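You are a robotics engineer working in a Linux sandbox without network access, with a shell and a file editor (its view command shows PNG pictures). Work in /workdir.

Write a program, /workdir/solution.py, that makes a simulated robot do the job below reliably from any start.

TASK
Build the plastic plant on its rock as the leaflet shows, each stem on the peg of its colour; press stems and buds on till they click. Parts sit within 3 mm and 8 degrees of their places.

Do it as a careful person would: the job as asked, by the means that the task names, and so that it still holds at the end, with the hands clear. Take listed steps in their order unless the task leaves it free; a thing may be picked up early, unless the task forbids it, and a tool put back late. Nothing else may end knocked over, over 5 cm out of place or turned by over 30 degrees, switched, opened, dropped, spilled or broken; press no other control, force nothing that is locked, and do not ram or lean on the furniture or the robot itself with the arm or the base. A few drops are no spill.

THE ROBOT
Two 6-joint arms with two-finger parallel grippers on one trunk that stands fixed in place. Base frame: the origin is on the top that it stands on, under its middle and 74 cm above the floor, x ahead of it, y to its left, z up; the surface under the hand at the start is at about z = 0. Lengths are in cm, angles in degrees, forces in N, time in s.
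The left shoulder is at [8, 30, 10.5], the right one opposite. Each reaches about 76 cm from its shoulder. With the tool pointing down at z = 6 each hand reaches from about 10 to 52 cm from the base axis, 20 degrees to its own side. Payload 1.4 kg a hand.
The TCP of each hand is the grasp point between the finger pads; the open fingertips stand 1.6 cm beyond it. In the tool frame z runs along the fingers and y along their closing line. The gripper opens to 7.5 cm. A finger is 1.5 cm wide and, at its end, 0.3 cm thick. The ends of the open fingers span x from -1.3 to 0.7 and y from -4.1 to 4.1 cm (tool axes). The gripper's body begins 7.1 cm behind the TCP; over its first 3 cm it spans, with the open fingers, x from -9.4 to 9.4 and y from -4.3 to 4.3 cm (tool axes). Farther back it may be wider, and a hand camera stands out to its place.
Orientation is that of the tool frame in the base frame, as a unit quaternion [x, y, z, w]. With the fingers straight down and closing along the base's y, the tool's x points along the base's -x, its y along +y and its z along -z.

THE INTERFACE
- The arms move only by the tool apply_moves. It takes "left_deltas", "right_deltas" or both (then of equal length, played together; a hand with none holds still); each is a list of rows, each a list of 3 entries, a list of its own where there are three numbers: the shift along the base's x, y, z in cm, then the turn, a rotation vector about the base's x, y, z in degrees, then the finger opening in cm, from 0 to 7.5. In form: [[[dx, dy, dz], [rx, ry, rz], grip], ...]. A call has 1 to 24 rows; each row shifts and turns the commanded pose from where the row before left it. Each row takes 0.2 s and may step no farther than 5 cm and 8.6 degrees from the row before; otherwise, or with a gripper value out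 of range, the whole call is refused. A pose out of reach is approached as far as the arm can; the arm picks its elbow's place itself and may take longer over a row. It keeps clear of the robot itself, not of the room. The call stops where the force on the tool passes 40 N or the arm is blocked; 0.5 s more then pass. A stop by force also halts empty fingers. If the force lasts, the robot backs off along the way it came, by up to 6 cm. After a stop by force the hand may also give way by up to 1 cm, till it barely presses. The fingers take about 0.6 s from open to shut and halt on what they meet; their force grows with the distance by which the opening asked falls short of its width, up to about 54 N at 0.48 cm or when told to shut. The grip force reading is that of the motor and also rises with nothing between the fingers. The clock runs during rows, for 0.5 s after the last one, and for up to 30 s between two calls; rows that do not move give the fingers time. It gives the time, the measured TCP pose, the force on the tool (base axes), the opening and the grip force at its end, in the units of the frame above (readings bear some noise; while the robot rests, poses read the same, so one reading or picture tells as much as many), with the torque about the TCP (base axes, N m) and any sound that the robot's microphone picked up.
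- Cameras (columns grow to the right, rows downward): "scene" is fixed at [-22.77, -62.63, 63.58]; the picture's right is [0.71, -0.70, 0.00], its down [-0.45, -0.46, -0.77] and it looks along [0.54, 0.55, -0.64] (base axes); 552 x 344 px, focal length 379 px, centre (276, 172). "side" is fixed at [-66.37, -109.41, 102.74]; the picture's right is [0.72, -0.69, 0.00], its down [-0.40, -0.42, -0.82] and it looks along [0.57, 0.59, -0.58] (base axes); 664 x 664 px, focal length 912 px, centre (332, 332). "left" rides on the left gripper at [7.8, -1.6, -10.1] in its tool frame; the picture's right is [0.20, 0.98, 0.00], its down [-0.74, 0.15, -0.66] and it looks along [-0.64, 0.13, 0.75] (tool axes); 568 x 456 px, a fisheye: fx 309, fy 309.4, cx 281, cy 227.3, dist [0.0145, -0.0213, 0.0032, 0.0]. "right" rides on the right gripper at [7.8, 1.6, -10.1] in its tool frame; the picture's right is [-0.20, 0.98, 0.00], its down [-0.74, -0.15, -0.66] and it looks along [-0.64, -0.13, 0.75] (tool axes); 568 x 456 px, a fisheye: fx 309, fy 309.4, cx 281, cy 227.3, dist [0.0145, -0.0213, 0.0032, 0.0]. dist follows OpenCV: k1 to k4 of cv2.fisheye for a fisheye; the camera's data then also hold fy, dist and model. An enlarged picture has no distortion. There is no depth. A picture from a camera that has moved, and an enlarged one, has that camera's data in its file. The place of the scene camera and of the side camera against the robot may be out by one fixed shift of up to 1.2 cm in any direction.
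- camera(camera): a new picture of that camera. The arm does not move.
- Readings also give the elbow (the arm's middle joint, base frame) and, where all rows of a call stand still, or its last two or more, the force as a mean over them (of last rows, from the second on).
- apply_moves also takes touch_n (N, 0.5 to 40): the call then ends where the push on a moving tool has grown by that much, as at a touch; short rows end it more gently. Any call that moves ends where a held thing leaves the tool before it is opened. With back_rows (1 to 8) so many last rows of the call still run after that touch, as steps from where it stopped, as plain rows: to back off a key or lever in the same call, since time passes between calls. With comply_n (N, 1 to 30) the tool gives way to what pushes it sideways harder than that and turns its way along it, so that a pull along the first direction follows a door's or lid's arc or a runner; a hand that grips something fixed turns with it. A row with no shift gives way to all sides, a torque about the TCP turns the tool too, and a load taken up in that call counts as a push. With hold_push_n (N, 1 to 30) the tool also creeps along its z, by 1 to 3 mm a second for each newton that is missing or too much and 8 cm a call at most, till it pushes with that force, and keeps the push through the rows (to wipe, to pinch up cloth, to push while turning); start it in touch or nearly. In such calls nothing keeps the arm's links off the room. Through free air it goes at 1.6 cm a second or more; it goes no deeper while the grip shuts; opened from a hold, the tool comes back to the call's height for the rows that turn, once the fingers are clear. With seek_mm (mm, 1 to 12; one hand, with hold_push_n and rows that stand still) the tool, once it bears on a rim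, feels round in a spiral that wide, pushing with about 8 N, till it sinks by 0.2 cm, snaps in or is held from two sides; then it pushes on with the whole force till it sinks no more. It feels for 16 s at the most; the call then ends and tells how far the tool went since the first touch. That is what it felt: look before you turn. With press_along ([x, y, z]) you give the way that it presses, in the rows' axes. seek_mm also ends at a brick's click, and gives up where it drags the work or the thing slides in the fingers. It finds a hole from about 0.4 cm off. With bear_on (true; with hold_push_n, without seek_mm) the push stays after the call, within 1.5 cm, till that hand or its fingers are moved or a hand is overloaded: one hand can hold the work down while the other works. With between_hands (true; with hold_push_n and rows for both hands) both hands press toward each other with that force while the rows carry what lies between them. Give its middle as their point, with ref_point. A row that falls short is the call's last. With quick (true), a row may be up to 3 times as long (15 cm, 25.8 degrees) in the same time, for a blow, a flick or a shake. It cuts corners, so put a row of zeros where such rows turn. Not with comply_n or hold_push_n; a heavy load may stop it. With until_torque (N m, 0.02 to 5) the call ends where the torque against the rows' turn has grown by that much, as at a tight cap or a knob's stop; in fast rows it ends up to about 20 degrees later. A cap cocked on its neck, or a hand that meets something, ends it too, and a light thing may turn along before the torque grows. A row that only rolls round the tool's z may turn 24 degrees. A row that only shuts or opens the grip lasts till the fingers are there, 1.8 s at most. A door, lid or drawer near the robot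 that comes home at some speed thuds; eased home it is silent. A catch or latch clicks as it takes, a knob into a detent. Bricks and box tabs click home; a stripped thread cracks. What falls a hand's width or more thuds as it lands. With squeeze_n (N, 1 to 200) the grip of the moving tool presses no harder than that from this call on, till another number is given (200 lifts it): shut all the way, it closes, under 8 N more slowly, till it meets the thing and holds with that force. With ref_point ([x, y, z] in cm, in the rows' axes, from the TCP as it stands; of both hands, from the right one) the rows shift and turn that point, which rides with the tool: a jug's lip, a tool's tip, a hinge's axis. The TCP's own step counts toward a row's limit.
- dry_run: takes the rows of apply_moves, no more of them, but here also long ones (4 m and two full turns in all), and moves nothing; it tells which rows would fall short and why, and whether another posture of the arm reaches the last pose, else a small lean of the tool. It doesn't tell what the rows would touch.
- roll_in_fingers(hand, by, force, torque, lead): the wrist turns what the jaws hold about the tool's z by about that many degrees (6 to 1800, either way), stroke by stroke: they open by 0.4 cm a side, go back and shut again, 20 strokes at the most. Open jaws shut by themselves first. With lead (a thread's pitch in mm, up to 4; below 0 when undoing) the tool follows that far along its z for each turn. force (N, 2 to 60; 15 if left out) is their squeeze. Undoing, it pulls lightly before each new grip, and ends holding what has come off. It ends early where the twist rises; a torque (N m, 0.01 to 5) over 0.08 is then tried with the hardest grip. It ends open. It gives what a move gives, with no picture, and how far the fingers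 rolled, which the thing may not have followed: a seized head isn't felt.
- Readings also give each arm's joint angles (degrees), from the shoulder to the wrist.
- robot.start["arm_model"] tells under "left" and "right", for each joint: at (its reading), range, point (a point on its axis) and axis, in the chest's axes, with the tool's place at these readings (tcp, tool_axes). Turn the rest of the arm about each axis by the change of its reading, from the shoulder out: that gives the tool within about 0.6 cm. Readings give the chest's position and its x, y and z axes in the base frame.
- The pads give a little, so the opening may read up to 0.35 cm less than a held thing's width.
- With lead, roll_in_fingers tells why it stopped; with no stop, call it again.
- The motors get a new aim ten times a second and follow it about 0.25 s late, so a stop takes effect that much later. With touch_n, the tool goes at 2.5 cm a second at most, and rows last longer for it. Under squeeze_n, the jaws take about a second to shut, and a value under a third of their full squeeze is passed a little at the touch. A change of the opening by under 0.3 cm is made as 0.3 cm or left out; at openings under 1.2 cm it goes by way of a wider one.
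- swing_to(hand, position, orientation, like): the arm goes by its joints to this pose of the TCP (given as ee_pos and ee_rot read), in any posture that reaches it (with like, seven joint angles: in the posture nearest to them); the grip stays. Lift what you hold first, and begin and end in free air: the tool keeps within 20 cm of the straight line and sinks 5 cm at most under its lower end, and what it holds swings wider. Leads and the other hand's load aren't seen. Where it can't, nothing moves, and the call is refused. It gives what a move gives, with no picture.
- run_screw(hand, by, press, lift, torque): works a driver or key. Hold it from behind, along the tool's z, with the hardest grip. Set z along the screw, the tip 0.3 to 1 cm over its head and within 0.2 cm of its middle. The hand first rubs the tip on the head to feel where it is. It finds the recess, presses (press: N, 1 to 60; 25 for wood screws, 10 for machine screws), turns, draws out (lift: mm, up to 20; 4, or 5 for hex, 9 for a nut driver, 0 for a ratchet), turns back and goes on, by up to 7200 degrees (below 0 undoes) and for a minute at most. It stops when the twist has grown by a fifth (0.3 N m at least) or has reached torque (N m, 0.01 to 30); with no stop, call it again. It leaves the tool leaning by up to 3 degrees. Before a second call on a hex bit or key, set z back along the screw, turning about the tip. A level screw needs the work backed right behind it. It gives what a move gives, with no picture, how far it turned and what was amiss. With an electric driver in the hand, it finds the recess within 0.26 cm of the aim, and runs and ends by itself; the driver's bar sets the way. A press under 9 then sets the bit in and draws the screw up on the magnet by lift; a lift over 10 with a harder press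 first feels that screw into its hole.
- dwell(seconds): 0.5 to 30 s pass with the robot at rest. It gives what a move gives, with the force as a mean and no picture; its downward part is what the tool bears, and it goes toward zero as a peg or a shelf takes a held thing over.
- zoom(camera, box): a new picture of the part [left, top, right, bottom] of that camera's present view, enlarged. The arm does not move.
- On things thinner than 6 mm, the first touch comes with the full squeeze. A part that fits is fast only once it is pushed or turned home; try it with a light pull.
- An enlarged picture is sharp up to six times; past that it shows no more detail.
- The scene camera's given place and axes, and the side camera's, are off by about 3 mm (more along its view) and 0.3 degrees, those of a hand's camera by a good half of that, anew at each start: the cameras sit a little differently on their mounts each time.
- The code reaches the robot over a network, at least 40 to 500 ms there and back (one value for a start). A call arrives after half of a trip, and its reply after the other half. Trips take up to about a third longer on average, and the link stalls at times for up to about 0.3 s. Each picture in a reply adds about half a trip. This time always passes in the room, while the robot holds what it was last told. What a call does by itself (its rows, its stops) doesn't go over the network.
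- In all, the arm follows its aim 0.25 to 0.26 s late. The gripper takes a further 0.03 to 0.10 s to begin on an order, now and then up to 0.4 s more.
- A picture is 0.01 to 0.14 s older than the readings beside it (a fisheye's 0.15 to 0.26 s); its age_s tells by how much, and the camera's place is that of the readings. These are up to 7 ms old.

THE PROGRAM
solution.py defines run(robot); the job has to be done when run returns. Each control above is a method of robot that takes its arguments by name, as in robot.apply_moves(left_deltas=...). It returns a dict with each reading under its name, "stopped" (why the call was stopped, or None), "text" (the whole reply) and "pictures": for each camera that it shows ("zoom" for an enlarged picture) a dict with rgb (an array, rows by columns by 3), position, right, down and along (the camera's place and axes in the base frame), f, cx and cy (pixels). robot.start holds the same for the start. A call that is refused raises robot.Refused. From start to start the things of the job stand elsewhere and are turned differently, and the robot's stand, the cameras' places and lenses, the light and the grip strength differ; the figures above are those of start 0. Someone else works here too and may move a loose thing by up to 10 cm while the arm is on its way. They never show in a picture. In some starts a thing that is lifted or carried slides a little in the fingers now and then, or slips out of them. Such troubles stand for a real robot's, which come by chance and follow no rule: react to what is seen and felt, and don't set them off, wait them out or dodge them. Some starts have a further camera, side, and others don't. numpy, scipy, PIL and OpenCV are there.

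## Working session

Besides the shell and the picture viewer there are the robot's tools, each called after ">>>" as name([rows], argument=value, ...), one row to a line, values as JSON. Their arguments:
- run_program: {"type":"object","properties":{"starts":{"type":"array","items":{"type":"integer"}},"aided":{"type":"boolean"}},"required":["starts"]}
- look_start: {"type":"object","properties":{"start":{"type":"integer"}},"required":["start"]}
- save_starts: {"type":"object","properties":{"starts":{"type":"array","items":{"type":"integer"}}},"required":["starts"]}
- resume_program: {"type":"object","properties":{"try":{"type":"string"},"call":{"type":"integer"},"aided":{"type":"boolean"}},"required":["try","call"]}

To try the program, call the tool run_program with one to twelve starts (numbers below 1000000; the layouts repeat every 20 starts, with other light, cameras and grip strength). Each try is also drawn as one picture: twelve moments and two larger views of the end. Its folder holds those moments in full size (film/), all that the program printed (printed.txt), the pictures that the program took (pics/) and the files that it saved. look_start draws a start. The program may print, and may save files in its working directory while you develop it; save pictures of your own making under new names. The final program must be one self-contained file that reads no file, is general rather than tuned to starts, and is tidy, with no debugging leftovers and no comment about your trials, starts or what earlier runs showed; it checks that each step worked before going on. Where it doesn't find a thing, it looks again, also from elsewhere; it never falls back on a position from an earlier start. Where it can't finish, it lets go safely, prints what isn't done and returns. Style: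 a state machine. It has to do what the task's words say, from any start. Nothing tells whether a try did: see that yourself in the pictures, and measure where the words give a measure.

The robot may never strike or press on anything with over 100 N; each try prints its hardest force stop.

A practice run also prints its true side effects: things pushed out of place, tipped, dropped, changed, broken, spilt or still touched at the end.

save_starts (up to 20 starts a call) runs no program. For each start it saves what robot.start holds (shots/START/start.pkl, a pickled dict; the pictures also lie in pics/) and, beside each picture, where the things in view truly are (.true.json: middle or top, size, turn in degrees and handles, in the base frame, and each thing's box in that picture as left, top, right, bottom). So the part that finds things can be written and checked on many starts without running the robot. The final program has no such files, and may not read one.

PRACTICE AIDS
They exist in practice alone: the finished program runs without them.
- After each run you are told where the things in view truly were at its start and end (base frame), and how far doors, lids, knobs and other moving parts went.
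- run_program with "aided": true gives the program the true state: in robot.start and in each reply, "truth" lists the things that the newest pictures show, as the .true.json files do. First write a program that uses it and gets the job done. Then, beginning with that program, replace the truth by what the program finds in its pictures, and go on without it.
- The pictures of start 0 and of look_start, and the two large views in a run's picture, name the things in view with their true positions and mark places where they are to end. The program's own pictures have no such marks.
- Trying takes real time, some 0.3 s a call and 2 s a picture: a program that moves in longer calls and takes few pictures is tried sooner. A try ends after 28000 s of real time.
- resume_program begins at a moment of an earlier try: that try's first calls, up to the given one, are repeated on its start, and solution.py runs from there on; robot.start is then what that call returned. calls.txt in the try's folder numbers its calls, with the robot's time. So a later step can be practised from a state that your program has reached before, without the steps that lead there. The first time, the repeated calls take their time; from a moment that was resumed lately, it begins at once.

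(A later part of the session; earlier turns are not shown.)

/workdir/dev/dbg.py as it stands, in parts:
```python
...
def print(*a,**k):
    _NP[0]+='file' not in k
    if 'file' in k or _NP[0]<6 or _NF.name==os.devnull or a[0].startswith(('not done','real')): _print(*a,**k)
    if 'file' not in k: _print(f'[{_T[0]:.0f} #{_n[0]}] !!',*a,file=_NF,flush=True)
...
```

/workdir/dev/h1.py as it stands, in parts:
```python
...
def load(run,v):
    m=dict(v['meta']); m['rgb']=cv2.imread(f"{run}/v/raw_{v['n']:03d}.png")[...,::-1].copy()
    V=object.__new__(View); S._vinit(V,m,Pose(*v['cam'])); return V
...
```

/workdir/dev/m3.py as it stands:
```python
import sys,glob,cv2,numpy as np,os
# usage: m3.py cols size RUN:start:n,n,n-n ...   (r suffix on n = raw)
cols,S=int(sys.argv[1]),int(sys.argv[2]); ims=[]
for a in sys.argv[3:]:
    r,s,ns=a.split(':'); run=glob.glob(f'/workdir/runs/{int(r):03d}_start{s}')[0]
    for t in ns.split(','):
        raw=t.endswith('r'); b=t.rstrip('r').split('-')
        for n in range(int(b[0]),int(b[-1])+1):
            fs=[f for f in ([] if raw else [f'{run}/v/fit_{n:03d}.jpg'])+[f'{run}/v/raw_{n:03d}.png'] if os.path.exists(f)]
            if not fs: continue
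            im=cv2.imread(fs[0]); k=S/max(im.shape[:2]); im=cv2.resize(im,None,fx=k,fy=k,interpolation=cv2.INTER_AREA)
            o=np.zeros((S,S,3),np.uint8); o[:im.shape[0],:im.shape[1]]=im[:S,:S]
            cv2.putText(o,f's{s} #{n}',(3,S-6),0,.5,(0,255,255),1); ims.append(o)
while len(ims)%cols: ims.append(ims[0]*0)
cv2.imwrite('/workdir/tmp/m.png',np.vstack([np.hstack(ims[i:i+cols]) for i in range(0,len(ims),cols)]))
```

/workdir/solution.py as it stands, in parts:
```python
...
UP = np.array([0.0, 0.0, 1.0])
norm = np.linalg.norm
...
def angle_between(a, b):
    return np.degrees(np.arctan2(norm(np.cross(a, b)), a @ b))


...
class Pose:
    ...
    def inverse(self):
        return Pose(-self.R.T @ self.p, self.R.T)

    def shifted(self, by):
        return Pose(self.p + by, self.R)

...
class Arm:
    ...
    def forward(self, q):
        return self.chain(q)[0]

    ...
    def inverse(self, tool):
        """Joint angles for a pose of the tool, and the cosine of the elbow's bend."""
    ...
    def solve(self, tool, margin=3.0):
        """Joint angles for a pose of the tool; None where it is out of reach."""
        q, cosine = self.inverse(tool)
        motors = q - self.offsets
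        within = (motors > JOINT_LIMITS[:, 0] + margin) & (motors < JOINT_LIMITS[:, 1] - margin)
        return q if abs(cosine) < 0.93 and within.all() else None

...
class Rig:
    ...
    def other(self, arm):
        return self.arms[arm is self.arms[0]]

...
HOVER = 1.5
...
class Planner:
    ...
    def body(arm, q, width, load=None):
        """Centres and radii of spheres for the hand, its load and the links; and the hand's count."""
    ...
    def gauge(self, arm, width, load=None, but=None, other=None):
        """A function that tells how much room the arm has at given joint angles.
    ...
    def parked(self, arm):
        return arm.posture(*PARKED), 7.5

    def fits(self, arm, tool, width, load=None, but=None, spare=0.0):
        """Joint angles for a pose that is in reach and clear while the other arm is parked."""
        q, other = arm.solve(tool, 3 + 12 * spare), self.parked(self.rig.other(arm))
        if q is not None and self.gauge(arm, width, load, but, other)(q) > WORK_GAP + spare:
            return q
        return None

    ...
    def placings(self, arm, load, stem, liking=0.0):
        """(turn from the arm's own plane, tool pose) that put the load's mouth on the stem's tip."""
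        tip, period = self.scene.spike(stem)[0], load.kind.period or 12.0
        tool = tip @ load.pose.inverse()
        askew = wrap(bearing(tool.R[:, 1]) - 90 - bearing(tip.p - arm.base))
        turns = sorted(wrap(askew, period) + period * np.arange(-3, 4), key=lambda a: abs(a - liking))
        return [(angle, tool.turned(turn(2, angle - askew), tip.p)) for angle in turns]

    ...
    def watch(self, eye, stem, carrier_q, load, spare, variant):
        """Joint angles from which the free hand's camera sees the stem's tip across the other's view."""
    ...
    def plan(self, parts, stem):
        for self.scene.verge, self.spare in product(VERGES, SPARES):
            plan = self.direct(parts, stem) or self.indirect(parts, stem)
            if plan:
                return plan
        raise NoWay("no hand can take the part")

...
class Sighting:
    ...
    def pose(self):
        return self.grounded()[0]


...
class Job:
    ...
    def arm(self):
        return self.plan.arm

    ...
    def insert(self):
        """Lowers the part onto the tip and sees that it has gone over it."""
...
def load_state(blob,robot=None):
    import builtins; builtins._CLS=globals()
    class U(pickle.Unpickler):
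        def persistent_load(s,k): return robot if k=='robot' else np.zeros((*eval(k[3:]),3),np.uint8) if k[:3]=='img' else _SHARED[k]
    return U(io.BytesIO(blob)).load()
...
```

View /workdir/tmp/m.png

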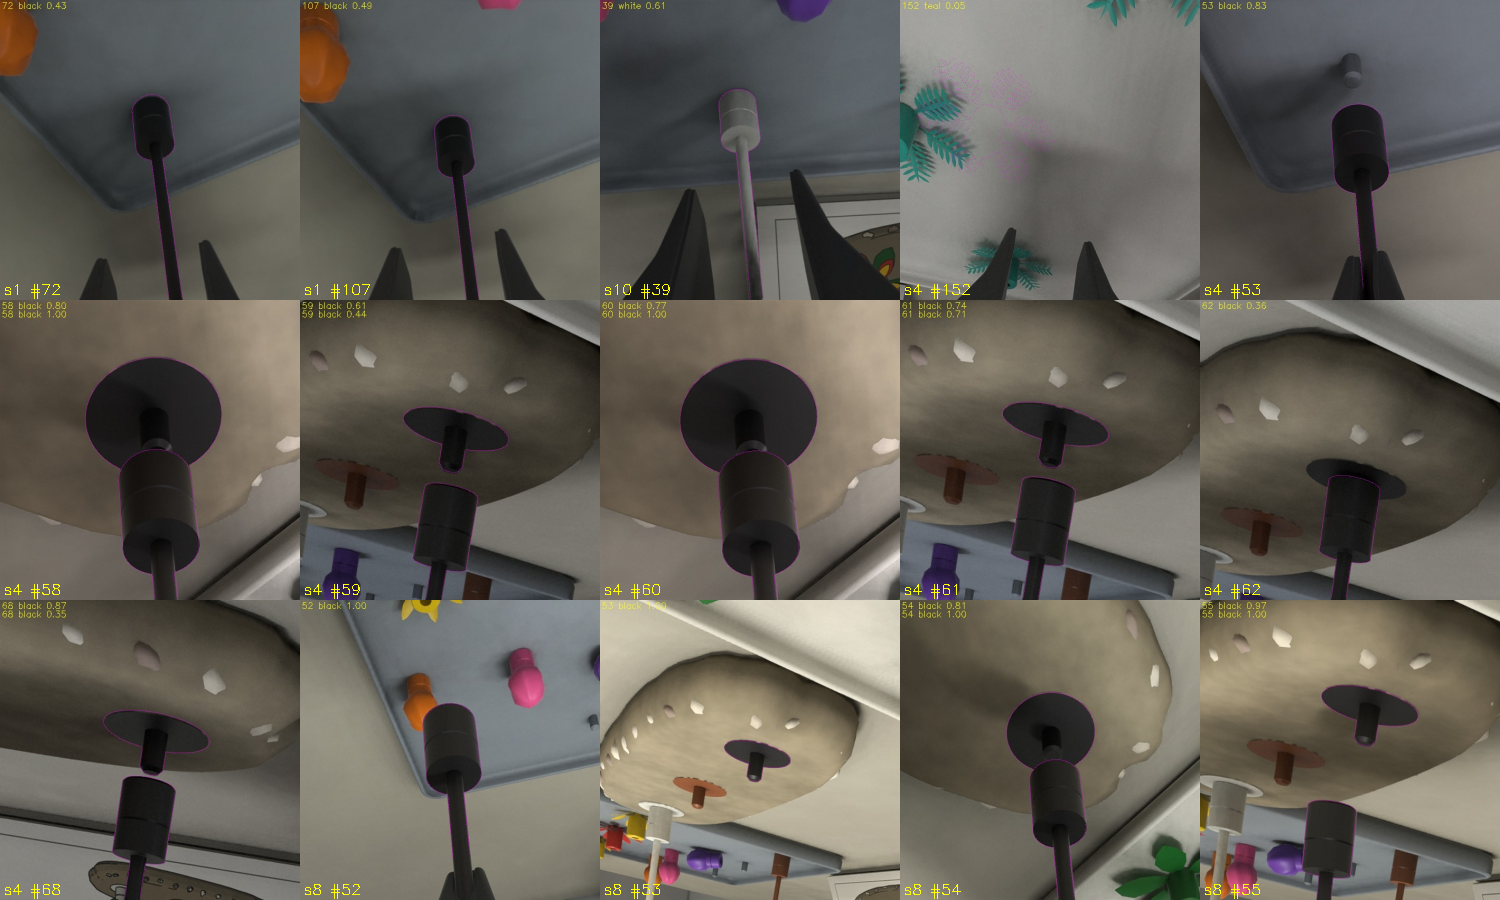

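```bash
cd /workdir; sed -n '/APPROACH black yellow right/,/SURVEY/p' runs/025_start5/log.txt | head -22 | cut -c1-120; sed -n '/APPROACH white yellow right/,/RELEASE/p' runs/025_start5/log.txt | grep align | cut -c1-120; python3 dev/m3.py 5 300 25:5:196,197,198,214,327,331,332,333,334,380,381,382,383,393,428; python3 - <<'E'
import pickle,numpy as np
np.set_printoptions(precision=2,suppress=True,linewidth=200)
M=pickle.load(open(f'/workdir/runs/025_start5/moves.pkl','rb'))
for m in [m for m in M if m['n']==198 and m['side']=='right'][:11]: print(m['n'],len(m['aims']),m['aim'],m['m'],m['force'],m['width'])
E
```

```text
[1710 #325] APPROACH black yellow right [ 33.46 -25.26   0.41] pitch 22 
[1716 #326] GRASP
[1729 #327] load 0.96 [ 0.19  0.35 -0.05] turn 17 1.12
[1729 #327] CARRY
[1734 #328] load 0.96 [0.01 0.   0.  ] turn 0 1.12
[1747 #329] ALIGN
[1747 #331] align 0 [ 0.24  0.84 -1.59] [-0.2  0.6  0.4] miss 0.70 gap 1.59
[1762 #333] align 1 [ 0.08  0.26 -1.66] [-2.2  2.1  0.8] miss 0.12 gap 1.66
[1774 #335] align 2 [ 0.25  0.14 -1.8 ] [-2.8  2.2  0.3] miss 0.10 gap 1.80
[1788 #337] align 3 [ 0.26  0.2  -1.88] [-2.8  2.3  0.4] miss 0.10 gap 1.88
[1796 #339] align 4 [ 0.2   0.16 -2.03] [-2.9  2.4  0.5] miss 0.05 gap 2.03
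[1803 #341] align 5 [ 0.24  0.24 -1.81] [-2.5  2.1  0.5] miss 0.10 gap 1.81
[1811 #343] align 6 [ 0.12  0.12 -1.92] [-2.7  2.1  0.5] miss 0.09 gap 1.89
[1818 #345] align 7 [ 0.23  0.24 -1.91] [-5.   4.2  0.7] miss 0.08 gap 1.91
[1826 #347] align 8 [ 0.21  0.21 -1.99] [-3.1  2.7  0.2] miss 0.03 gap 1.99
[1836 #349] align 9 [ 0.17  0.2  -1.81] [-2.6  2.2  0.3] miss 0.02 gap 1.81
[1848 #351] align 10 [ 0.13  0.18 -1.92] [-5.1  4.4  0.5] miss 0.04 gap 1.90
[1856 #353] align 11 [ 0.14  0.26 -2.02] [-2.8  2.5  0.4] miss 0.07 gap 2.02
[1864 #353] !! align: the part does not come to rest over the tip
[1864 #353] RECOVER
[1870 #353] CARRY
[1876 #354] load 0.96 [ 0.03 -0.   -0.01] turn 0 1.12
[1617 #306] align 0 [ 0.16  0.82 -2.23] [-0.9  0.2 -0. ] miss 0.78 gap 2.23
[1628 #308] align 1 [ 0.1   0.1  -1.55] [-2.5  2.8  0.3] miss 0.11 gap 1.55
[1635 #310] align 2 [ 0.05  0.1  -1.56] [-2.4  2.9  0.2] miss 0.08 gap 1.56
[1642 #312] align 3 [ 0.05  0.03 -1.57] [-2.4  3.   0.2] miss 0.02 gap 1.57
[1649 #314] align 4 [ 0.1   0.03 -1.74] [-2.4  3.   0.1] miss 0.06 gap 1.74
[1656 #316] align 5 [ 0.03  0.06 -1.48] [-2.   2.7  0.2] miss 0.05 gap 1.48
[1666 #318] align 6 [ 0.2  -0.04 -1.47] [-2.2  2.2  0.2] miss 0.18 gap 1.47
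[1683 #320] align 7 [ 0.12  0.11 -1.49] [-1.9  2.3  0.3] miss 0.14 gap 1.49
[1689 #322] align 8 [ 0.06  0.02 -1.54] [-2.2  2.4  0.2] miss 0.03 gap 1.54
198 8 [63.32 24.53 91.96 40.51 94.82 14.83] [63.27 23.35 93.75 39.51 94.58 14.69] [1.4 2.9 1.2] 2.64
198 9 [63.32 24.53 91.96 38.11 94.82 14.83] [63.33 23.31 93.9  36.92 94.51 14.69] [0.7 1.1 0.6] 2.64
198 9 [63.32 24.53 91.96 38.69 94.82 14.83] [63.26 23.25 93.95 37.42 94.55 14.69] [ 0.9  1.6 -0.2] 2.64
198 9 [63.32 24.53 91.96 39.07 94.82 14.83] [63.2  23.35 93.74 38.1  94.51 14.7 ] [0.8 1.4 0.2] 2.64
198 9 [63.32 24.53 91.96 39.44 94.82 14.83] [63.22 23.32 93.76 38.3  94.54 14.77] [ 0.2  2.3 -0.3] 2.64
198 9 [63.32 24.53 91.96 39.58 94.82 14.83] [63.32 23.26 93.93 38.28 94.46 14.63] [ 1.4  3.4 -0.1] 2.64
198 10 [63.32 26.43 91.96 39.58 94.82 14.83] [63.31 24.94 93.9  38.37 94.54 14.6 ] [1.  0.4 0.3] 2.64
198 0 [63.32 26.43 91.96 39.58 94.82 14.83] [63.3  24.9  93.96 38.34 94.58 14.8 ] [0.53 0.81 0.09] 0.0
198 0 [63.32 26.43 91.96 39.58 94.82 14.83] [63.3  24.9  93.96 38.34 94.58 14.8 ] [0.56 0.56 0.06] 2.61
198 8 [63.3  23.41 87.97 45.82 94.58 14.8 ] [63.22 21.92 90.33 44.97 94.35 14.55] [1.5 4.  0.8] 2.61
198 31 [ -0.73 -27.67 104.88  74.27  89.61   1.78] [ -2.7  -28.36 105.12  74.67  88.13   0.02] [0.9 0.2 0.3] 2.61
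```

View /workdir/tmp/m.png

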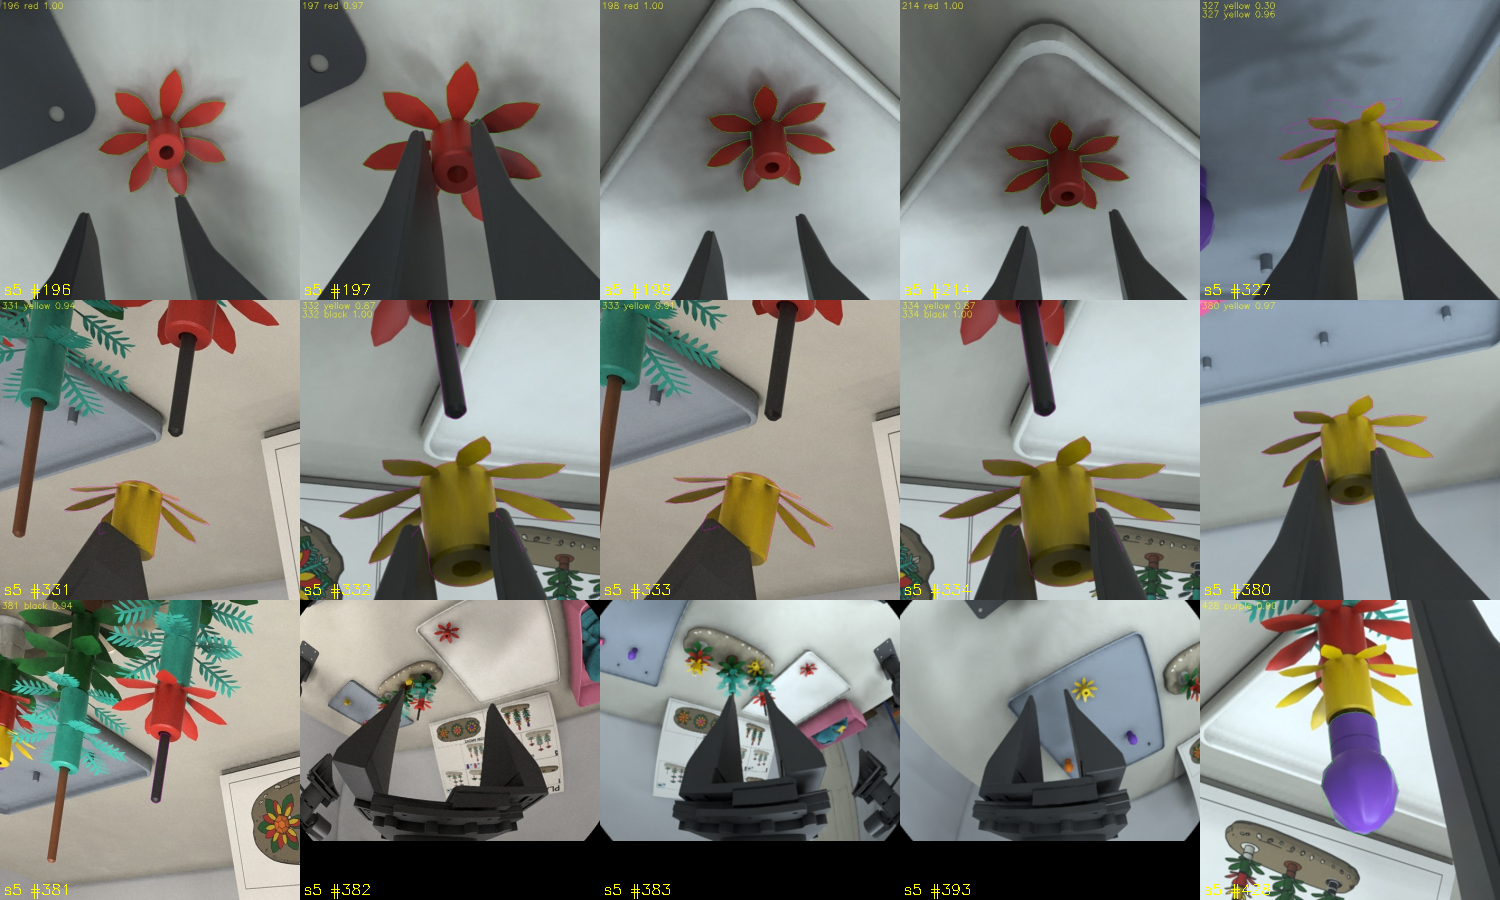

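```bash
cd /workdir; cat > dev/st.py <<'E'
import sys,pickle,numpy as np
sys.path.insert(0,'/workdir')
import solution as S
from solution import *
np.set_printoptions(precision=2,suppress=True,linewidth=200)
def states(run,s): return pickle.load(open(f'/workdir/runs/{run:03d}_start{s}/states.pkl','rb'))
def state(run,s,name,n): return load_state([x for x in states(run,s) if x[1]==name and x[2]==n][-1][3])
def moves(run,s): return pickle.load(open(f'/workdir/runs/{run:03d}_start{s}/moves.pkl','rb'))
E
cat > dev/t1.py <<'E'
from st import *
M=moves(25,5)
for m in [m for m in M if 196<=m['n']<=197 and m['side']=='right']: print(m['n'],len(m['aims']),m['aim'],m['m']-m['aim'],m['force'])
def parts(J,q):
    P=J.planner; l,r=J.rig.arms
    a,ra,n=P.body(r,q+r.offsets,2.0); b,rb,_=P.body(l,l.joints,l.width)
    D=norm(a[:,None]-b,axis=-1)-ra[:,None]-rb; i,j=np.unravel_index(D.argmin(),D.shape)
    print('gap %.1f'%D.min(),'R',i-n,a[i],r.forward(q+r.offsets).inverse()@a[i],'L',j-n,b[j],l.tool.inverse()@b[j],'L tool',l.tool.p,l.width)
J=state(25,12,'carry',259); parts(J,np.array([69.4,37,58.5,56.2,95.7,15.7])); parts(J,np.array([69.3,35.3,63.6,50,96.4,16.4]))
print(J.load.pose.p,angle_between(J.load.pose.axis,-UP))
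J=state(25,3,'carry',253); parts(J,np.array([67.8,41.3,58.3,56.6,94.5,13.2]))
J=state(25,5,'choose',197)
for m in [m for m in M if m['n']==197 and m['side']=='right']: parts(J,m['m'])
for s,n in((12,259),(3,253),(8,353)):
    J=state(25,s,'carry',n); P=J.planner; arm=J.arm; print(s,P.spare,J.scene.verge,angle_between(J.load.pose.axis,-UP),angle_between(J.plan.tool.axis,-UP))
    for angle,tool in P.placings(arm,J.load,J.stem):
        q=arm.solve(tool.shifted(UP*HOVER)); 
        print('  %.0f'%angle,arm.inverse(tool.shifted(UP*HOVER))[0]-arm.offsets,q is not None and P.gauge(arm,1.85,J.load,J.stem,P.parked(J.rig.other(arm)))(q),P.fits(arm,tool.shifted(-UP*1.2),3.3,but=J.stem) is not None, q is not None and P.watch(J.rig.other(arm),J.stem,q,J.load,0,0) is not None)
E
cd dev; python3 t1.py
```

```text
196 12 [-72.96 -33.51 144.15  58.34  89.61  31.91] [-1.43  0.51 -0.35  0.09 -0.2  -1.13] [ 0.7 -0.8  0. ]
196 9 [-72.96 -33.51 144.15  58.77  88.24  31.91] [-1.28  0.39 -0.42  0.27 -0.14 -1.05] [-0.7  0.2 -0.1]
196 9 [-72.96 -33.51 144.15  58.95  88.24  31.91] [-1.47  0.29 -0.35  0.17 -0.28 -1.23] [ 0.4 -0.9  0.2]
196 11 [-72.96 -20.56 144.15  58.95  88.24  31.91] [-1.61 -0.25 -0.55  0.56 -0.53 -1.41] [-1.4  0.7  0.3]
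196 0 [-72.96 -20.56 144.15  58.95  88.24  31.91] [-1.55 -0.27 -0.57  0.59 -0.53 -1.42] [-1.22  0.    0.14]
196 8 [-74.51 -22.94 137.74  67.48  87.71  30.49] [-0.94  0.1  -0.36  0.19 -0.01 -0.62] [ 0.7 -0.8 -0.1]
197 68 [ 67.93  39.98  64.97  78.66  92.55 -97.62] [ 0.49 -0.05  0.22  1.07 -0.7   0.27] [-0.2  0.2 -0.1]
197 8 [ 67.93  38.49  70.84  72.2   92.55 -97.62] [-0.01  0.03  0.02  0.86 -0.59 -0.05] [ 1.   2.7 -0.2]
197 9 [ 67.93  38.49  70.84  71.9   92.55 -97.62] [-0.08  0.02  0.01  0.85 -0.68 -0.01] [ 0.   0.6 -0.9]
197 9 [ 67.93  41.09  70.84  71.9   92.55 -97.62] [ 0.07 -1.17  0.07  0.89 -0.53  0.05] [-1.1 -2.7  1. ]
197 0 [ 67.93  41.09  70.84  71.9   92.55 -97.62] [-0.02 -1.18  0.07  0.81 -0.66  0.09] [-0.22  0.1   0.85]
197 8 [ 67.92  39.42  63.75  80.36  91.88 -97.53] [-0.08 -0.25  0.25  1.13 -0.28 -0.07] [-0.3  0.   0. ]
197 32 [61.99 27.17 84.34 48.46 94.33 13.59] [-0.04 -1.3   2.   -1.   -0.24 -0.14] [ 0.8  1.5 -0.9]
gap 1.7 R -77 [24.17 23.63 20.98] [-9.9   4.6  -7.33] L -279 [25.15 25.59 21.77] [ 0.72 -4.21 -0.15] L tool [25.84 29.8  22.01] 7.49
gap 1.7 R -76 [24.91 24.18 19.45] [-9.9  4.6 -6. ] L -281 [26.02 25.99 20.24] [ 0.72 -3.82  1.62] L tool [25.84 29.8  22.01] 7.49
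[1.11 0.13 2.45] 26.123391140198024
gap 1.6 R -78 [24.73 23.81 20.28] [-9.9   4.6  -8.67] L -280 [25.5  25.7  21.04] [ 0.72 -4.52  0.74] L tool [25.72 30.21 22.08] 7.5
gap 7.8 R 4 [21.58 10.89 30.59] [ -4.11   0.05 -24.02] L -159 [21.42 23.33 30.8 ] [ -0.4  -6.7 -10. ] L tool [26.01 30.06 21.93] 7.49
gap 8.6 R 4 [21.71 10.17 29.12] [ -4.1    0.05 -24.02] L -158 [22.08 23.34 29.65] [-0.4  -6.7  -8.67] L tool [26.01 30.06 21.93] 7.49
gap 8.6 R 4 [21.75 10.15 29.13] [ -4.11   0.05 -24.02] L -158 [22.08 23.34 29.65] [-0.4  -6.7  -8.67] L tool [26.01 30.06 21.93] 7.49
gap 8.2 R 4 [21.81 10.6  28.09] [ -4.09   0.05 -24.02] L -153 [21.1  23.33 27.54] [ 1.5  -6.7  -7.33] L tool [26.01 30.06 21.93] 7.49
gap 8.2 R 4 [21.87 10.58 28.09] [ -4.11   0.05 -24.02] L -153 [21.1  23.33 27.54] [ 1.5  -6.7  -7.33] L tool [26.01 30.06 21.93] 7.49
gap 8.3 R 4 [21.89 10.47 31.66] [ -4.15   0.04 -24.03] L -159 [21.42 23.33 30.8 ] [ -0.4  -6.7 -10. ] L tool [26.01 30.06 21.93] 7.49
gap 10.1 R -79 [26.03 15.   19.98] [ -9.9   4.6 -10. ] L -152 [21.76 23.33 26.39] [ 1.5 -6.7 -6. ] L tool [26.01 30.06 21.93] 7.49
12 0.5 6.5 26.123391140198024 30.000000000025263
  -1 [56.   33.57 46.83 68.82 89.11  0.96] 3.303761373404917 True True
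  11 [ 55.06  33.82  46.37  69.32  83.43 -10.67] 3.6123079056254404 True True
  -13 [56.91 34.57 45.03 70.48 94.72 12.64] 3.137460829773085 True True
  23 [ 54.16  35.37  43.56  72.02  77.95 -22.44] 3.890000000000006 True True
  -25 [ 57.77  37.02  40.58  74.48 100.02  24.52] 3.137460829773074 True True
  35 [ 53.33  38.57  37.68  77.28  72.9  -34.51] 3.443730090019532 True True
  -37 [ 58.51  41.74  31.78  81.67 104.74  36.76] False True False
3 0.5 6.5 28.735041272012833 30.000000000032784
  2 [55.88 31.47 53.46 66.72 89.26 -2.34] 3.144896201657227 True True
  -10 [57.14 32.97 50.92 68.83 95.54  9.39] 3.144896201657234 True True
  14 [ 54.56  31.3   53.69  66.89  82.87 -14.04] 3.2352952978880762 True True
  -22 [ 58.26  35.98  45.66  73.42 101.4   21.37] 3.1448962016572413 True True
  26 [ 53.25  32.46  51.63  69.34  76.67 -25.92] 3.5290041608124807 True True
  -34 [ 59.18  41.2   36.24  81.21 106.56  33.75] 3.1448962016572377 True True
  38 [ 52.02  35.12  46.91  74.24  70.96 -38.19] 3.6727955726697883 True True
8 0.5 6.5 20.560721943185502 22.000000000026446
  -3 [52.39 27.   66.83 63.86 87.93 -3.18] 2.670056534162819 True True
  57 [ 55.28  31.8   58.81  75.28 107.42  57.41] 3.230279838637456 True True
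  -63 [ 50.3   36.82  50.47  83.51  71.45 -64.54] 2.815116942963422 True False
  117 [ 55.85  57.25  13.   116.97 109.22 121.27] False False False
  -123 [  51.09   58.17   13.    120.26   74.96 -126.84] False False False
  177 [ 53.76  59.22  13.   126.28  93.06 178.11] False False False
  -183 [ 53.76  59.22  13.   126.28  93.06 178.11] False False False
```

```bash
cd /workdir && ls && wc -l src/*.py && cat b.sh && cat src/a_head.py
```

```text
b.sh
dev
pics
runs
shots
solution.py
src
start0
tmp
  210 src/a_head.py
  235 src/b_vision.py
  293 src/c_arm.py
  379 src/d_plan.py
  306 src/e_find.py
  381 src/f_job.py
 1804 total
#!/bin/bash
cd /workdir; cat src/a_head.py src/b_vision.py src/c_arm.py src/d_plan.py src/e_find.py "$@" dev/dbg.py > solution.py; python3 -c "import solution"
"""Builds the plastic plant on its rock.

One hand carries a part while the other one watches from the side. Outline models of the parts
are fitted to both hand cameras' pictures, and the part is steered until its hole is over its
peg or stem. Lengths are in cm, angles in degrees, forces in N.
"""
import heapq
from collections import Counter
from dataclasses import dataclass
from enum import Enum, auto
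from functools import lru_cache
from itertools import combinations, islice, product

import cv2
import numpy as np
from scipy.optimize import least_squares
from scipy.spatial import cKDTree
from scipy.spatial.transform import Rotation

# --------------------------------------------------------------------------------------------
# Geometry

UP = np.array([0.0, 0.0, 1.0])
norm = np.linalg.norm


def unit(v):
    return v / (norm(v, axis=-1, keepdims=True) + 1e-12)


def turn(axis, angle):
    """Rotation matrix about the base's x (0), y (1) or z (2)."""
    c, s = np.cos(np.radians(angle)), np.sin(np.radians(angle))
    i, j = (axis + 1) % 3, (axis + 2) % 3
    matrix = np.eye(3)
    matrix[i, i], matrix[i, j], matrix[j, i], matrix[j, j] = c, -s, s, c
    return matrix


def rotation(vector):
    return Rotation.from_rotvec(vector, degrees=True).as_matrix()


def rotation_vector(matrix):
    return Rotation.from_matrix(matrix).as_rotvec(degrees=True)


def angle_between(a, b):
    return np.degrees(np.arctan2(norm(np.cross(a, b)), a @ b))


def swing(a, b):
    """The shortest rotation that takes direction a to direction b."""
    axis = np.cross(a, b)
    return rotation(unit(axis if norm(axis) > 1e-9 else np.roll(a, 1)) * angle_between(a, b))


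def bearing(v):
    return np.degrees(np.arctan2(v[1], v[0]))


def wrap(angle, period=360.0):
    return (angle + period / 2) % period - period / 2


def leaning(yaw, pitch):
    """Tool orientation with the fingers tipped from straight down toward the bearing yaw."""
    return turn(2, yaw) @ turn(1, -pitch) @ np.diag([-1.0, 1.0, -1.0])


class Pose:
    def __init__(self, p, R=None):
        self.p = np.array(p, float)
        self.R = np.eye(3) if R is None else np.array(R, float)

    def __matmul__(self, other):
        if isinstance(other, Pose):
            return Pose(self.R @ other.p + self.p, self.R @ other.R)
        return np.asarray(other, float) @ self.R.T + self.p

    @property
    def axis(self):
        return self.R[:, 2]

    def inverse(self):
        return Pose(-self.R.T @ self.p, self.R.T)

    def shifted(self, by):
        return Pose(self.p + by, self.R)

    def turned(self, matrix, about=None):
        about = self.p if about is None else about
        return Pose(about + matrix @ (self.p - about), matrix @ self.R)

    @property
    def tilt(self):
        return angle_between(self.axis, UP)

    def along(self, distance):
        return self.p + self.axis * distance


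class Shape:
    """A union of convex pieces, each given by its corners."""

    def __init__(self, *pieces):
        self.pieces = pieces
        self.corners = np.concatenate(pieces)
        self.starts = np.cumsum([0] + [len(piece) for piece in pieces])

    def placed(self, pose):
        return Shape(*[pose @ piece for piece in self.pieces])


def lathe(*profile, sides=24):
    """Corners of a convex solid of revolution from (radius, height) pairs."""
    a = np.linspace(0, 2 * np.pi, sides, endpoint=False)
    return np.concatenate([np.c_[r * np.cos(a), r * np.sin(a), np.full(sides, z)]
                           for r, z in profile])


# --------------------------------------------------------------------------------------------
# The kit. Every part has its origin at the mouth of its hole and its z along the hole.

PLANT = {  # stem colour: its rings from the bottom up, and its bud
    "white": (("green", "red", "yellow"), "orange"),
    "black": (("green", "teal", "teal", "red", "yellow"), "purple"),
    "brown": (("green", "green", "teal", "teal", "red", "yellow"), "pink"),
}
STEPS = [  # (stem, part) in the leaflet's order
    *((stem, stem) for stem in PLANT),
    *((stem, ring) for colour in ("green", "teal", "red", "yellow")
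      for stem, (rings, _) in PLANT.items() for ring in rings if ring == colour),
    *((stem, bud) for stem, (_, bud) in PLANT.items())]
PEG_PLACES = {"white": 7.0, "black": -7.0, "brown": 0.0}  # along the rock
STAGGER = 25.0     # turn of each ring's leaves against those under it
HUB_HEIGHT = 1.8   # also that of a stem's socket
HOLE_DEPTH = 0.9
PEG_HEIGHT = 0.95
ROD_RADIUS = 0.2
ROCK_TOP = 1.9
TRAY_FLOOR = 0.4
STEM_LENGTH = {stem: HUB_HEIGHT * (1 + len(rings)) + HOLE_DEPTH for stem, (rings, _) in PLANT.items()}
HUES = {"green": (122, 24), "teal": (170, 20), "red": (2, 14), "yellow": (47, 14),
        "purple": (265, 25), "pink": (334, 15), "orange": (24, 12), "brown": (18, 13)}


def blade(length, width):
    """Flat outline of a leaf that points along x."""
    steps = ((0.0, 0.25), (0.32, 0.8), (0.62, 1.0), (0.86, 0.6), (1.0, 0.07))
    return np.array([[t * length, side * w * width / 2] for t, w in steps for side in (1, -1)])


def ring_shape(count, slope, blades):
    hub = lathe((0.59, 0), (0.635, 0.05), (0.635, HUB_HEIGHT - 0.05), (0.59, HUB_HEIGHT))
    leaves = [np.array([[x + 0.55, y, 0.15 + slope * x + face]
                        for x, y in flat for face in (-0.012, 0.012)]) for flat in blades]
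    return Shape(hub, *[leaf @ turn(2, 360 / count * i).T for i in range(count) for leaf in leaves])


def frond():
    blades = [blade(2.33, 0.22)]
    for i, length in enumerate((0.6, 0.74, 0.8, 0.78, 0.69, 0.52)):
        for side in (1, -1):
            blades.append(blade(length, 0.18) @ turn(2, side * 65)[:2, :2].T + [0.53 + 0.278 * i, 0])
    return blades


def rod_piece(bottom, top):
    return lathe((ROD_RADIUS, bottom), (ROD_RADIUS, top - 0.06), (0.14, top), sides=16)


SOCKET = lathe((0.7, 0), (0.7, HUB_HEIGHT))
DISC = lathe((1.35, -0.02), (1.35, 0), sides=40)
PEG = Shape(DISC, lathe((0.3, 0), (0.3, PEG_HEIGHT - 0.11), (0.2, PEG_HEIGHT)))
BUD = Shape(lathe((0.62, 0), (0.62, 1.3)),
            lathe((0.68, 1.27), (0.85, 1.49), (0.95, 1.95), (0.79, 2.52), (0.38, 3.02)))


@dataclass(eq=False)
class Kind:
    form: str
    colour: str
    shape: Shape
    radius: float       # of the whole part
    height: float
    grip_height: float  # where the fingers take it
    grip_width: float
    period: float = 0.0  # turn after which it looks the same; 0 for round parts

    @property
    def opening(self):
        return max(2.6, self.grip_width + 1.3)


def ring_kind(colour, count, slope, blades):
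    shape = ring_shape(count, slope, blades)
    return Kind("ring", colour, shape, shape.corners[:, 0].max(), HUB_HEIGHT, 1.6, 1.27, 360 / count)


KINDS = {kind.colour: kind for kind in (
    ring_kind("green", 6, 0.245, [blade(2.52, 1.34)]),
    ring_kind("teal", 6, 0.26, frond()),
    ring_kind("red", 7, 0.32, [blade(1.92, 0.82)]),
    ring_kind("yellow", 8, 0.41, [blade(1.55, 0.54)]),
    *(Kind("bud", bud, BUD, 1.0, 3.05, 1.95, 1.85) for _, bud in PLANT.values()),
    *(Kind("stem", colour, Shape(SOCKET, rod_piece(HUB_HEIGHT, length)), 0.7, length,
           max(3.6, length - 6.0), 2 * ROD_RADIUS) for colour, length in STEM_LENGTH.items()))}
DISCS = {stem: Kind("disc", stem, Shape(DISC), 1.35, 0, 0, 0) for stem in PLANT}  # under the pegs
```

```bash
cd /workdir && cat src/b_vision.py
```

```text
# --------------------------------------------------------------------------------------------
# Pictures

def sample(image, pixels):
    """Bilinear look-up; zero outside the picture."""
    flat = pixels.reshape(-1, 2).astype(np.float32)
    padded = np.concatenate([flat, np.zeros((-len(flat) % 1024, 2), np.float32)])
    values = cv2.remap(image, padded.reshape(-1, 1024, 2), None, cv2.INTER_LINEAR)
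    depth = image.shape[2:]
    return values.reshape((-1,) + depth)[:len(flat)].reshape(pixels.shape[:-1] + depth)


def ramp(value, low, high):
    return np.clip((value - low) / (high - low), 0, 1)


def blur(image, sigma):
    return cv2.GaussianBlur(image, (0, 0), sigma)


class Lens:
    """A camera's place and projection."""

    def __init__(self, picture, pose):
        self.pose = pose
        self.f = np.array([picture["f"], picture.get("fy", picture["f"])], float)
        self.centre = np.array([picture["cx"], picture["cy"]], float)
        self.bend = picture["dist"] if picture.get("model") == "fisheye" else None
        self.size = np.array(picture["rgb"].shape[1::-1])

    def stretch(self, angle):
        return 1 + sum(k * angle ** (2 * i + 2) for i, k in enumerate(self.bend))

    def project(self, points):
        local = (np.asarray(points, float) - self.pose.p) @ self.pose.R
        if self.bend is None:
            return self.centre + self.f * local[..., :2] / np.maximum(local[..., 2:], 0.5)
        angle = np.arctan2(norm(local[..., :2], axis=-1, keepdims=True), local[..., 2:])
        return self.centre + self.f * unit(local[..., :2]) * angle * self.stretch(np.minimum(angle, 1.3))

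    def ray(self, pixels):
        flat = (np.asarray(pixels, float) - self.centre) / self.f
        if self.bend is None:
            return unit(np.concatenate([flat, np.ones_like(flat[..., :1])], -1) @ self.pose.R.T)
        radius = angle = norm(flat, axis=-1, keepdims=True)
        for _ in range(5):
            angle = radius / self.stretch(angle)
        return np.concatenate([unit(flat) * np.sin(angle), np.cos(angle)], -1) @ self.pose.R.T

    def scale(self, point):
        """Pixels per cm at this point."""
        across = unit(np.cross(point - self.pose.p, self.pose.R[:, 1]))
        return norm(self.project(point + 0.1 * across) - self.project(point)) / 0.1

    def shows(self, pixels, margin=4):
        return ((pixels > margin) & (pixels < self.size - 1 - margin)).all(-1)


def picture_pose(picture):
    return Pose(picture["position"], np.array([picture[k] for k in ("right", "down", "along")]).T)


class View(Lens):
    """A picture with its camera, and the colours and edges in it."""

    def __init__(self, picture, pose):
        super().__init__(picture, pose)
        smooth = blur(picture["rgb"].astype(np.float32), 0.8)
        self.hsv = cv2.cvtColor(smooth / 255, cv2.COLOR_RGB2HSV)
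        self.log = np.log(smooth + 25)
        self.grain = max(0.04, 3.5 * np.median(norm(self.log[:, 2:] - self.log[:, :-2], axis=-1)))
        self.tints = {}
        self.covered = np.zeros(self.size[::-1], np.uint8)
        if self.bend is not None:
            self.covered[:] = 255
            cv2.circle(self.covered, tuple(int(c) for c in self.centre), int(0.97 * self.f[0]), 0, -1)

    def tint(self, colour):
        """How much each pixel looks like a part of this colour, from 0 to 1."""
        if colour not in self.tints:
            hue, saturation, value = cv2.split(self.hsv)
            if colour == "black":
                like = ramp(value, 0.38, 0.24) * ramp(saturation * value, 0.09, 0.05)
            elif colour == "white":
                like = ramp(value, 0.25, 0.4) * ramp(saturation, 0.26, 0.16)
            else:
                middle, width = HUES[colour]
                least = 0.2 if colour in ("green", "teal", "purple") else 0.33
                like = (ramp(abs(wrap(hue - middle)), width + 3, width - 3)
                        * ramp(saturation, least, least + 0.2) * ramp(value, 0.03, 0.08))
            self.tints[colour] = like.astype(np.float32)
        return self.tints[colour]

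    def border(self, colour, pixels, normals):
        """How much each place looks like the border of a part, the normal pointing out of it."""
        step = norm(sample(self.log, pixels + 1.2 * normals)
                    - sample(self.log, pixels - 1.2 * normals), axis=-1)
        edge = step ** 2 / (step ** 2 + self.grain ** 2) * (0.6 + 0.4 * ramp(step, 0, 0.6))
        tint = self.tint(colour)
        inside, outside = sample(tint, pixels - 2 * normals), sample(tint, pixels + 2 * normals)
        if colour == "white":
            return edge * (0.1 + 0.9 * inside)
        return edge * (0.05 * (1 - outside) + 0.95 * inside * (1 - 0.9 * outside))

    def silhouette(self, shape, pose):
        """The filled silhouette, and the corner numbers that each edge of a piece runs between."""
        pixels = self.project(pose @ shape.corners).astype(np.float32)
        mask = np.zeros(self.size[::-1], np.uint8)
        edges = []
        for first, end in zip(shape.starts, shape.starts[1:]):
            hull = cv2.convexHull(pixels[first:end], returnPoints=False)[:, 0] + first
            cv2.fillConvexPoly(mask, np.round(pixels[hull] * 16).astype(np.int32), 255, 8, 4)
            edges.append(np.c_[hull, np.roll(hull, -1)])
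        return mask, np.concatenate(edges), pixels

    def cover(self, shape, pose):
        """Marks the part of the picture that this shape hides from later fits."""
        self.covered |= cv2.dilate(self.silhouette(shape, pose)[0], np.ones((7, 7)))

    def bares(self, points):
        """The share of these points that lies in the picture and is not hidden."""
        pixels = self.project(points)
        return (self.shows(pixels) & (sample(self.covered, pixels) < 100)).mean()

    def outline(self, shape, pose, hidden=None, spacing=3.0):
        """Points on the visible outline (in the shape's frame) and their normals in the picture."""
        mask, edges, pixels = self.silhouette(shape, pose)
        runs = pixels[edges[:, 1]] - pixels[edges[:, 0]]
        lengths = norm(runs, axis=1)
        ends = np.cumsum(lengths)
        marks = np.arange(spacing / 2, ends[-1], max(spacing, ends[-1] / 1500))
        which = np.searchsorted(ends, marks)
        share = ((ends[which] - marks) / lengths[which])[:, None]
        points = shape.corners[edges[which, 0]] * share + shape.corners[edges[which, 1]] * (1 - share)
        normals = unit(runs[which] @ [[0, -1], [1, 0]])
        pixels = self.project(pose @ points)
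        free = self.shows(pixels) & (sample(mask, pixels + 2 * normals) < 100)
        free &= sample(self.covered, pixels) < 100
        if hidden is not None:
            free &= sample(self.silhouette(hidden, pose)[0], pixels) < 100
        return points[free], normals[free]


@dataclass
class Match:
    pose: Pose
    quality: float  # share of the outline that the picture bears out


def shortlist(view, shape, colour, guesses, reach, hidden, count):
    """Slides each guess over the picture; returns the poses where the outline fits best."""
    scale = view.scale(guesses[0].p)
    cell = max(1.0, 0.07 * scale)
    gx, gy = cv2.Sobel(view.log, -1, 1, 0) / 4, cv2.Sobel(view.log, -1, 0, 1) / 4
    xx, yy, xy = (gx * gx).sum(-1), (gy * gy).sum(-1), (gx * gy).sum(-1)
    tint = view.tint(colour)
    weight = cv2.dilate(tint, np.ones((5, 5))) / (xx + yy + view.grain ** 2)
    contrast = 0.5 if colour == "white" else 3.0
    features = np.dstack([(xx - yy) * weight, 2 * xy * weight,
                          cv2.Sobel(tint, -1, 1, 0) * contrast / 4, cv2.Sobel(tint, -1, 0, 1) * contrast / 4])
    features = blur(cv2.resize(features.astype(np.float32), None, fx=1 / cell, fy=1 / cell,
                               interpolation=cv2.INTER_AREA), 1.0)
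    span = int(reach * scale / cell) + 1
    padded = cv2.copyMakeBorder(features, span, span + 2, span, span + 2, cv2.BORDER_CONSTANT)
    shifts = np.stack(np.meshgrid(*[np.arange(-span, span + 1)] * 2), -1)
    nearness = 1 - 0.25 * (norm(shifts, axis=-1) / span) ** 2
    found = []
    for guess in guesses:
        points, normals = view.outline(shape, guess, hidden)
        if len(points) < 8:
            continue
        cells = np.round((view.project(guess @ points) + 0.5) / cell - 0.5).astype(int)
        (left, top), (width, height) = cells.min(0), np.ptp(cells, axis=0) + 1
        nx, ny = normals.T
        template = np.zeros((height, width, 4), np.float32)
        np.add.at(template, (cells[:, 1] - top, cells[:, 0] - left),
                  np.c_[nx * nx - ny * ny, 2 * nx * ny, -nx, -ny] / len(points))
        window = padded[top:top + height + 2 * span, left:left + width + 2 * span]
        score = cv2.matchTemplate(window, template, cv2.TM_CCORR) * nearness
        for _ in range(2):
            _, best, _, spot = cv2.minMaxLoc(score)
            cv2.circle(score, spot, 4, 0, -1)
            middle = guess @ points.mean(0)
            moved = view.ray(view.project(middle) + shifts[spot[1], spot[0]] * cell)
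            found.append((best, guess.shifted(view.pose.p + moved * norm(middle - view.pose.p) - middle)))
    return [pose for _, pose in sorted(found, key=lambda entry: -entry[0])[:count]]


def refine(view, shape, colour, guess, spread, hidden):
    """Pulls the outline onto the borders near it. spread: the guess's doubt in cm and degrees."""
    stiffness = np.diag(np.repeat(spread, 3) ** -2.0)
    pose, moved, quality = guess, np.zeros(6), 0.0
    for sigma in np.geomspace(max(1.5, 0.09 * view.scale(guess.p)), 1.2, 4):
        points, normals = view.outline(shape, pose, hidden)
        if len(points) < 8:
            return Match(guess, 0.0)
        probes = np.linspace(-2.5 * sigma, 2.5 * sigma, int(4 * sigma) + 7)
        window = np.exp(-0.5 * (probes / sigma) ** 2) * (probes[1] - probes[0])
        for _ in range(5):
            world = pose @ points
            pixels = view.project(world)
            pull = np.stack([((view.project(world + 0.01 * e) - pixels) * normals).sum(1) / 0.01
                             for e in np.eye(3)], 1)
            jacobian = np.c_[pull, np.radians(np.cross(world - pose.p, pull))]
            evidence = view.border(colour, pixels[:, None] + probes[:, None] * normals[:, None],
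                                   normals[:, None])
            votes = evidence ** 2 * window
            total = votes.sum(1) + 1e-9
            weights = total / (total + 0.15) / (2 * sigma) ** 2
            step = 1.3 * np.linalg.solve(jacobian.T * weights @ jacobian + stiffness,
                                         jacobian.T * weights @ (votes @ probes / total) - stiffness @ moved)
            moved += step
            pose = pose.turned(rotation(step[3:])).shifted(step[:3])
        quality = ramp(evidence[:, abs(probes) < 1.6].max(1), 0.08, 0.4).mean()
    return Match(pose, float(quality))


def match(view, shape, colour, guesses, reach, spread=(0.7, 3.0), hidden=None, tries=3):
    """The best fit of a shape within reach (cm across the view) of any of the guessed poses."""
    matches = [refine(view, shape, colour, pose, spread, hidden)
               for pose in shortlist(view, shape, colour, guesses, reach, hidden, tries)]
    return max(matches, key=lambda m: m.quality, default=Match(guesses[0], 0.0))


def spun(pose, span, step=4.0):
    """The pose turned about its own axis by every step within the span."""
    return [pose.turned(rotation(pose.axis * a)) for a in np.arange(-span / 2, span / 2 + 0.1, step)]


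def rocked(view, pose, span, step=1.5):
    """The pose turned about the line of sight by every step within the span."""
    sight = unit(pose.p - view.pose.p)
    return [pose.turned(rotation(sight * a)) for a in np.arange(-span / 2, span / 2 + 0.1, step)]
```

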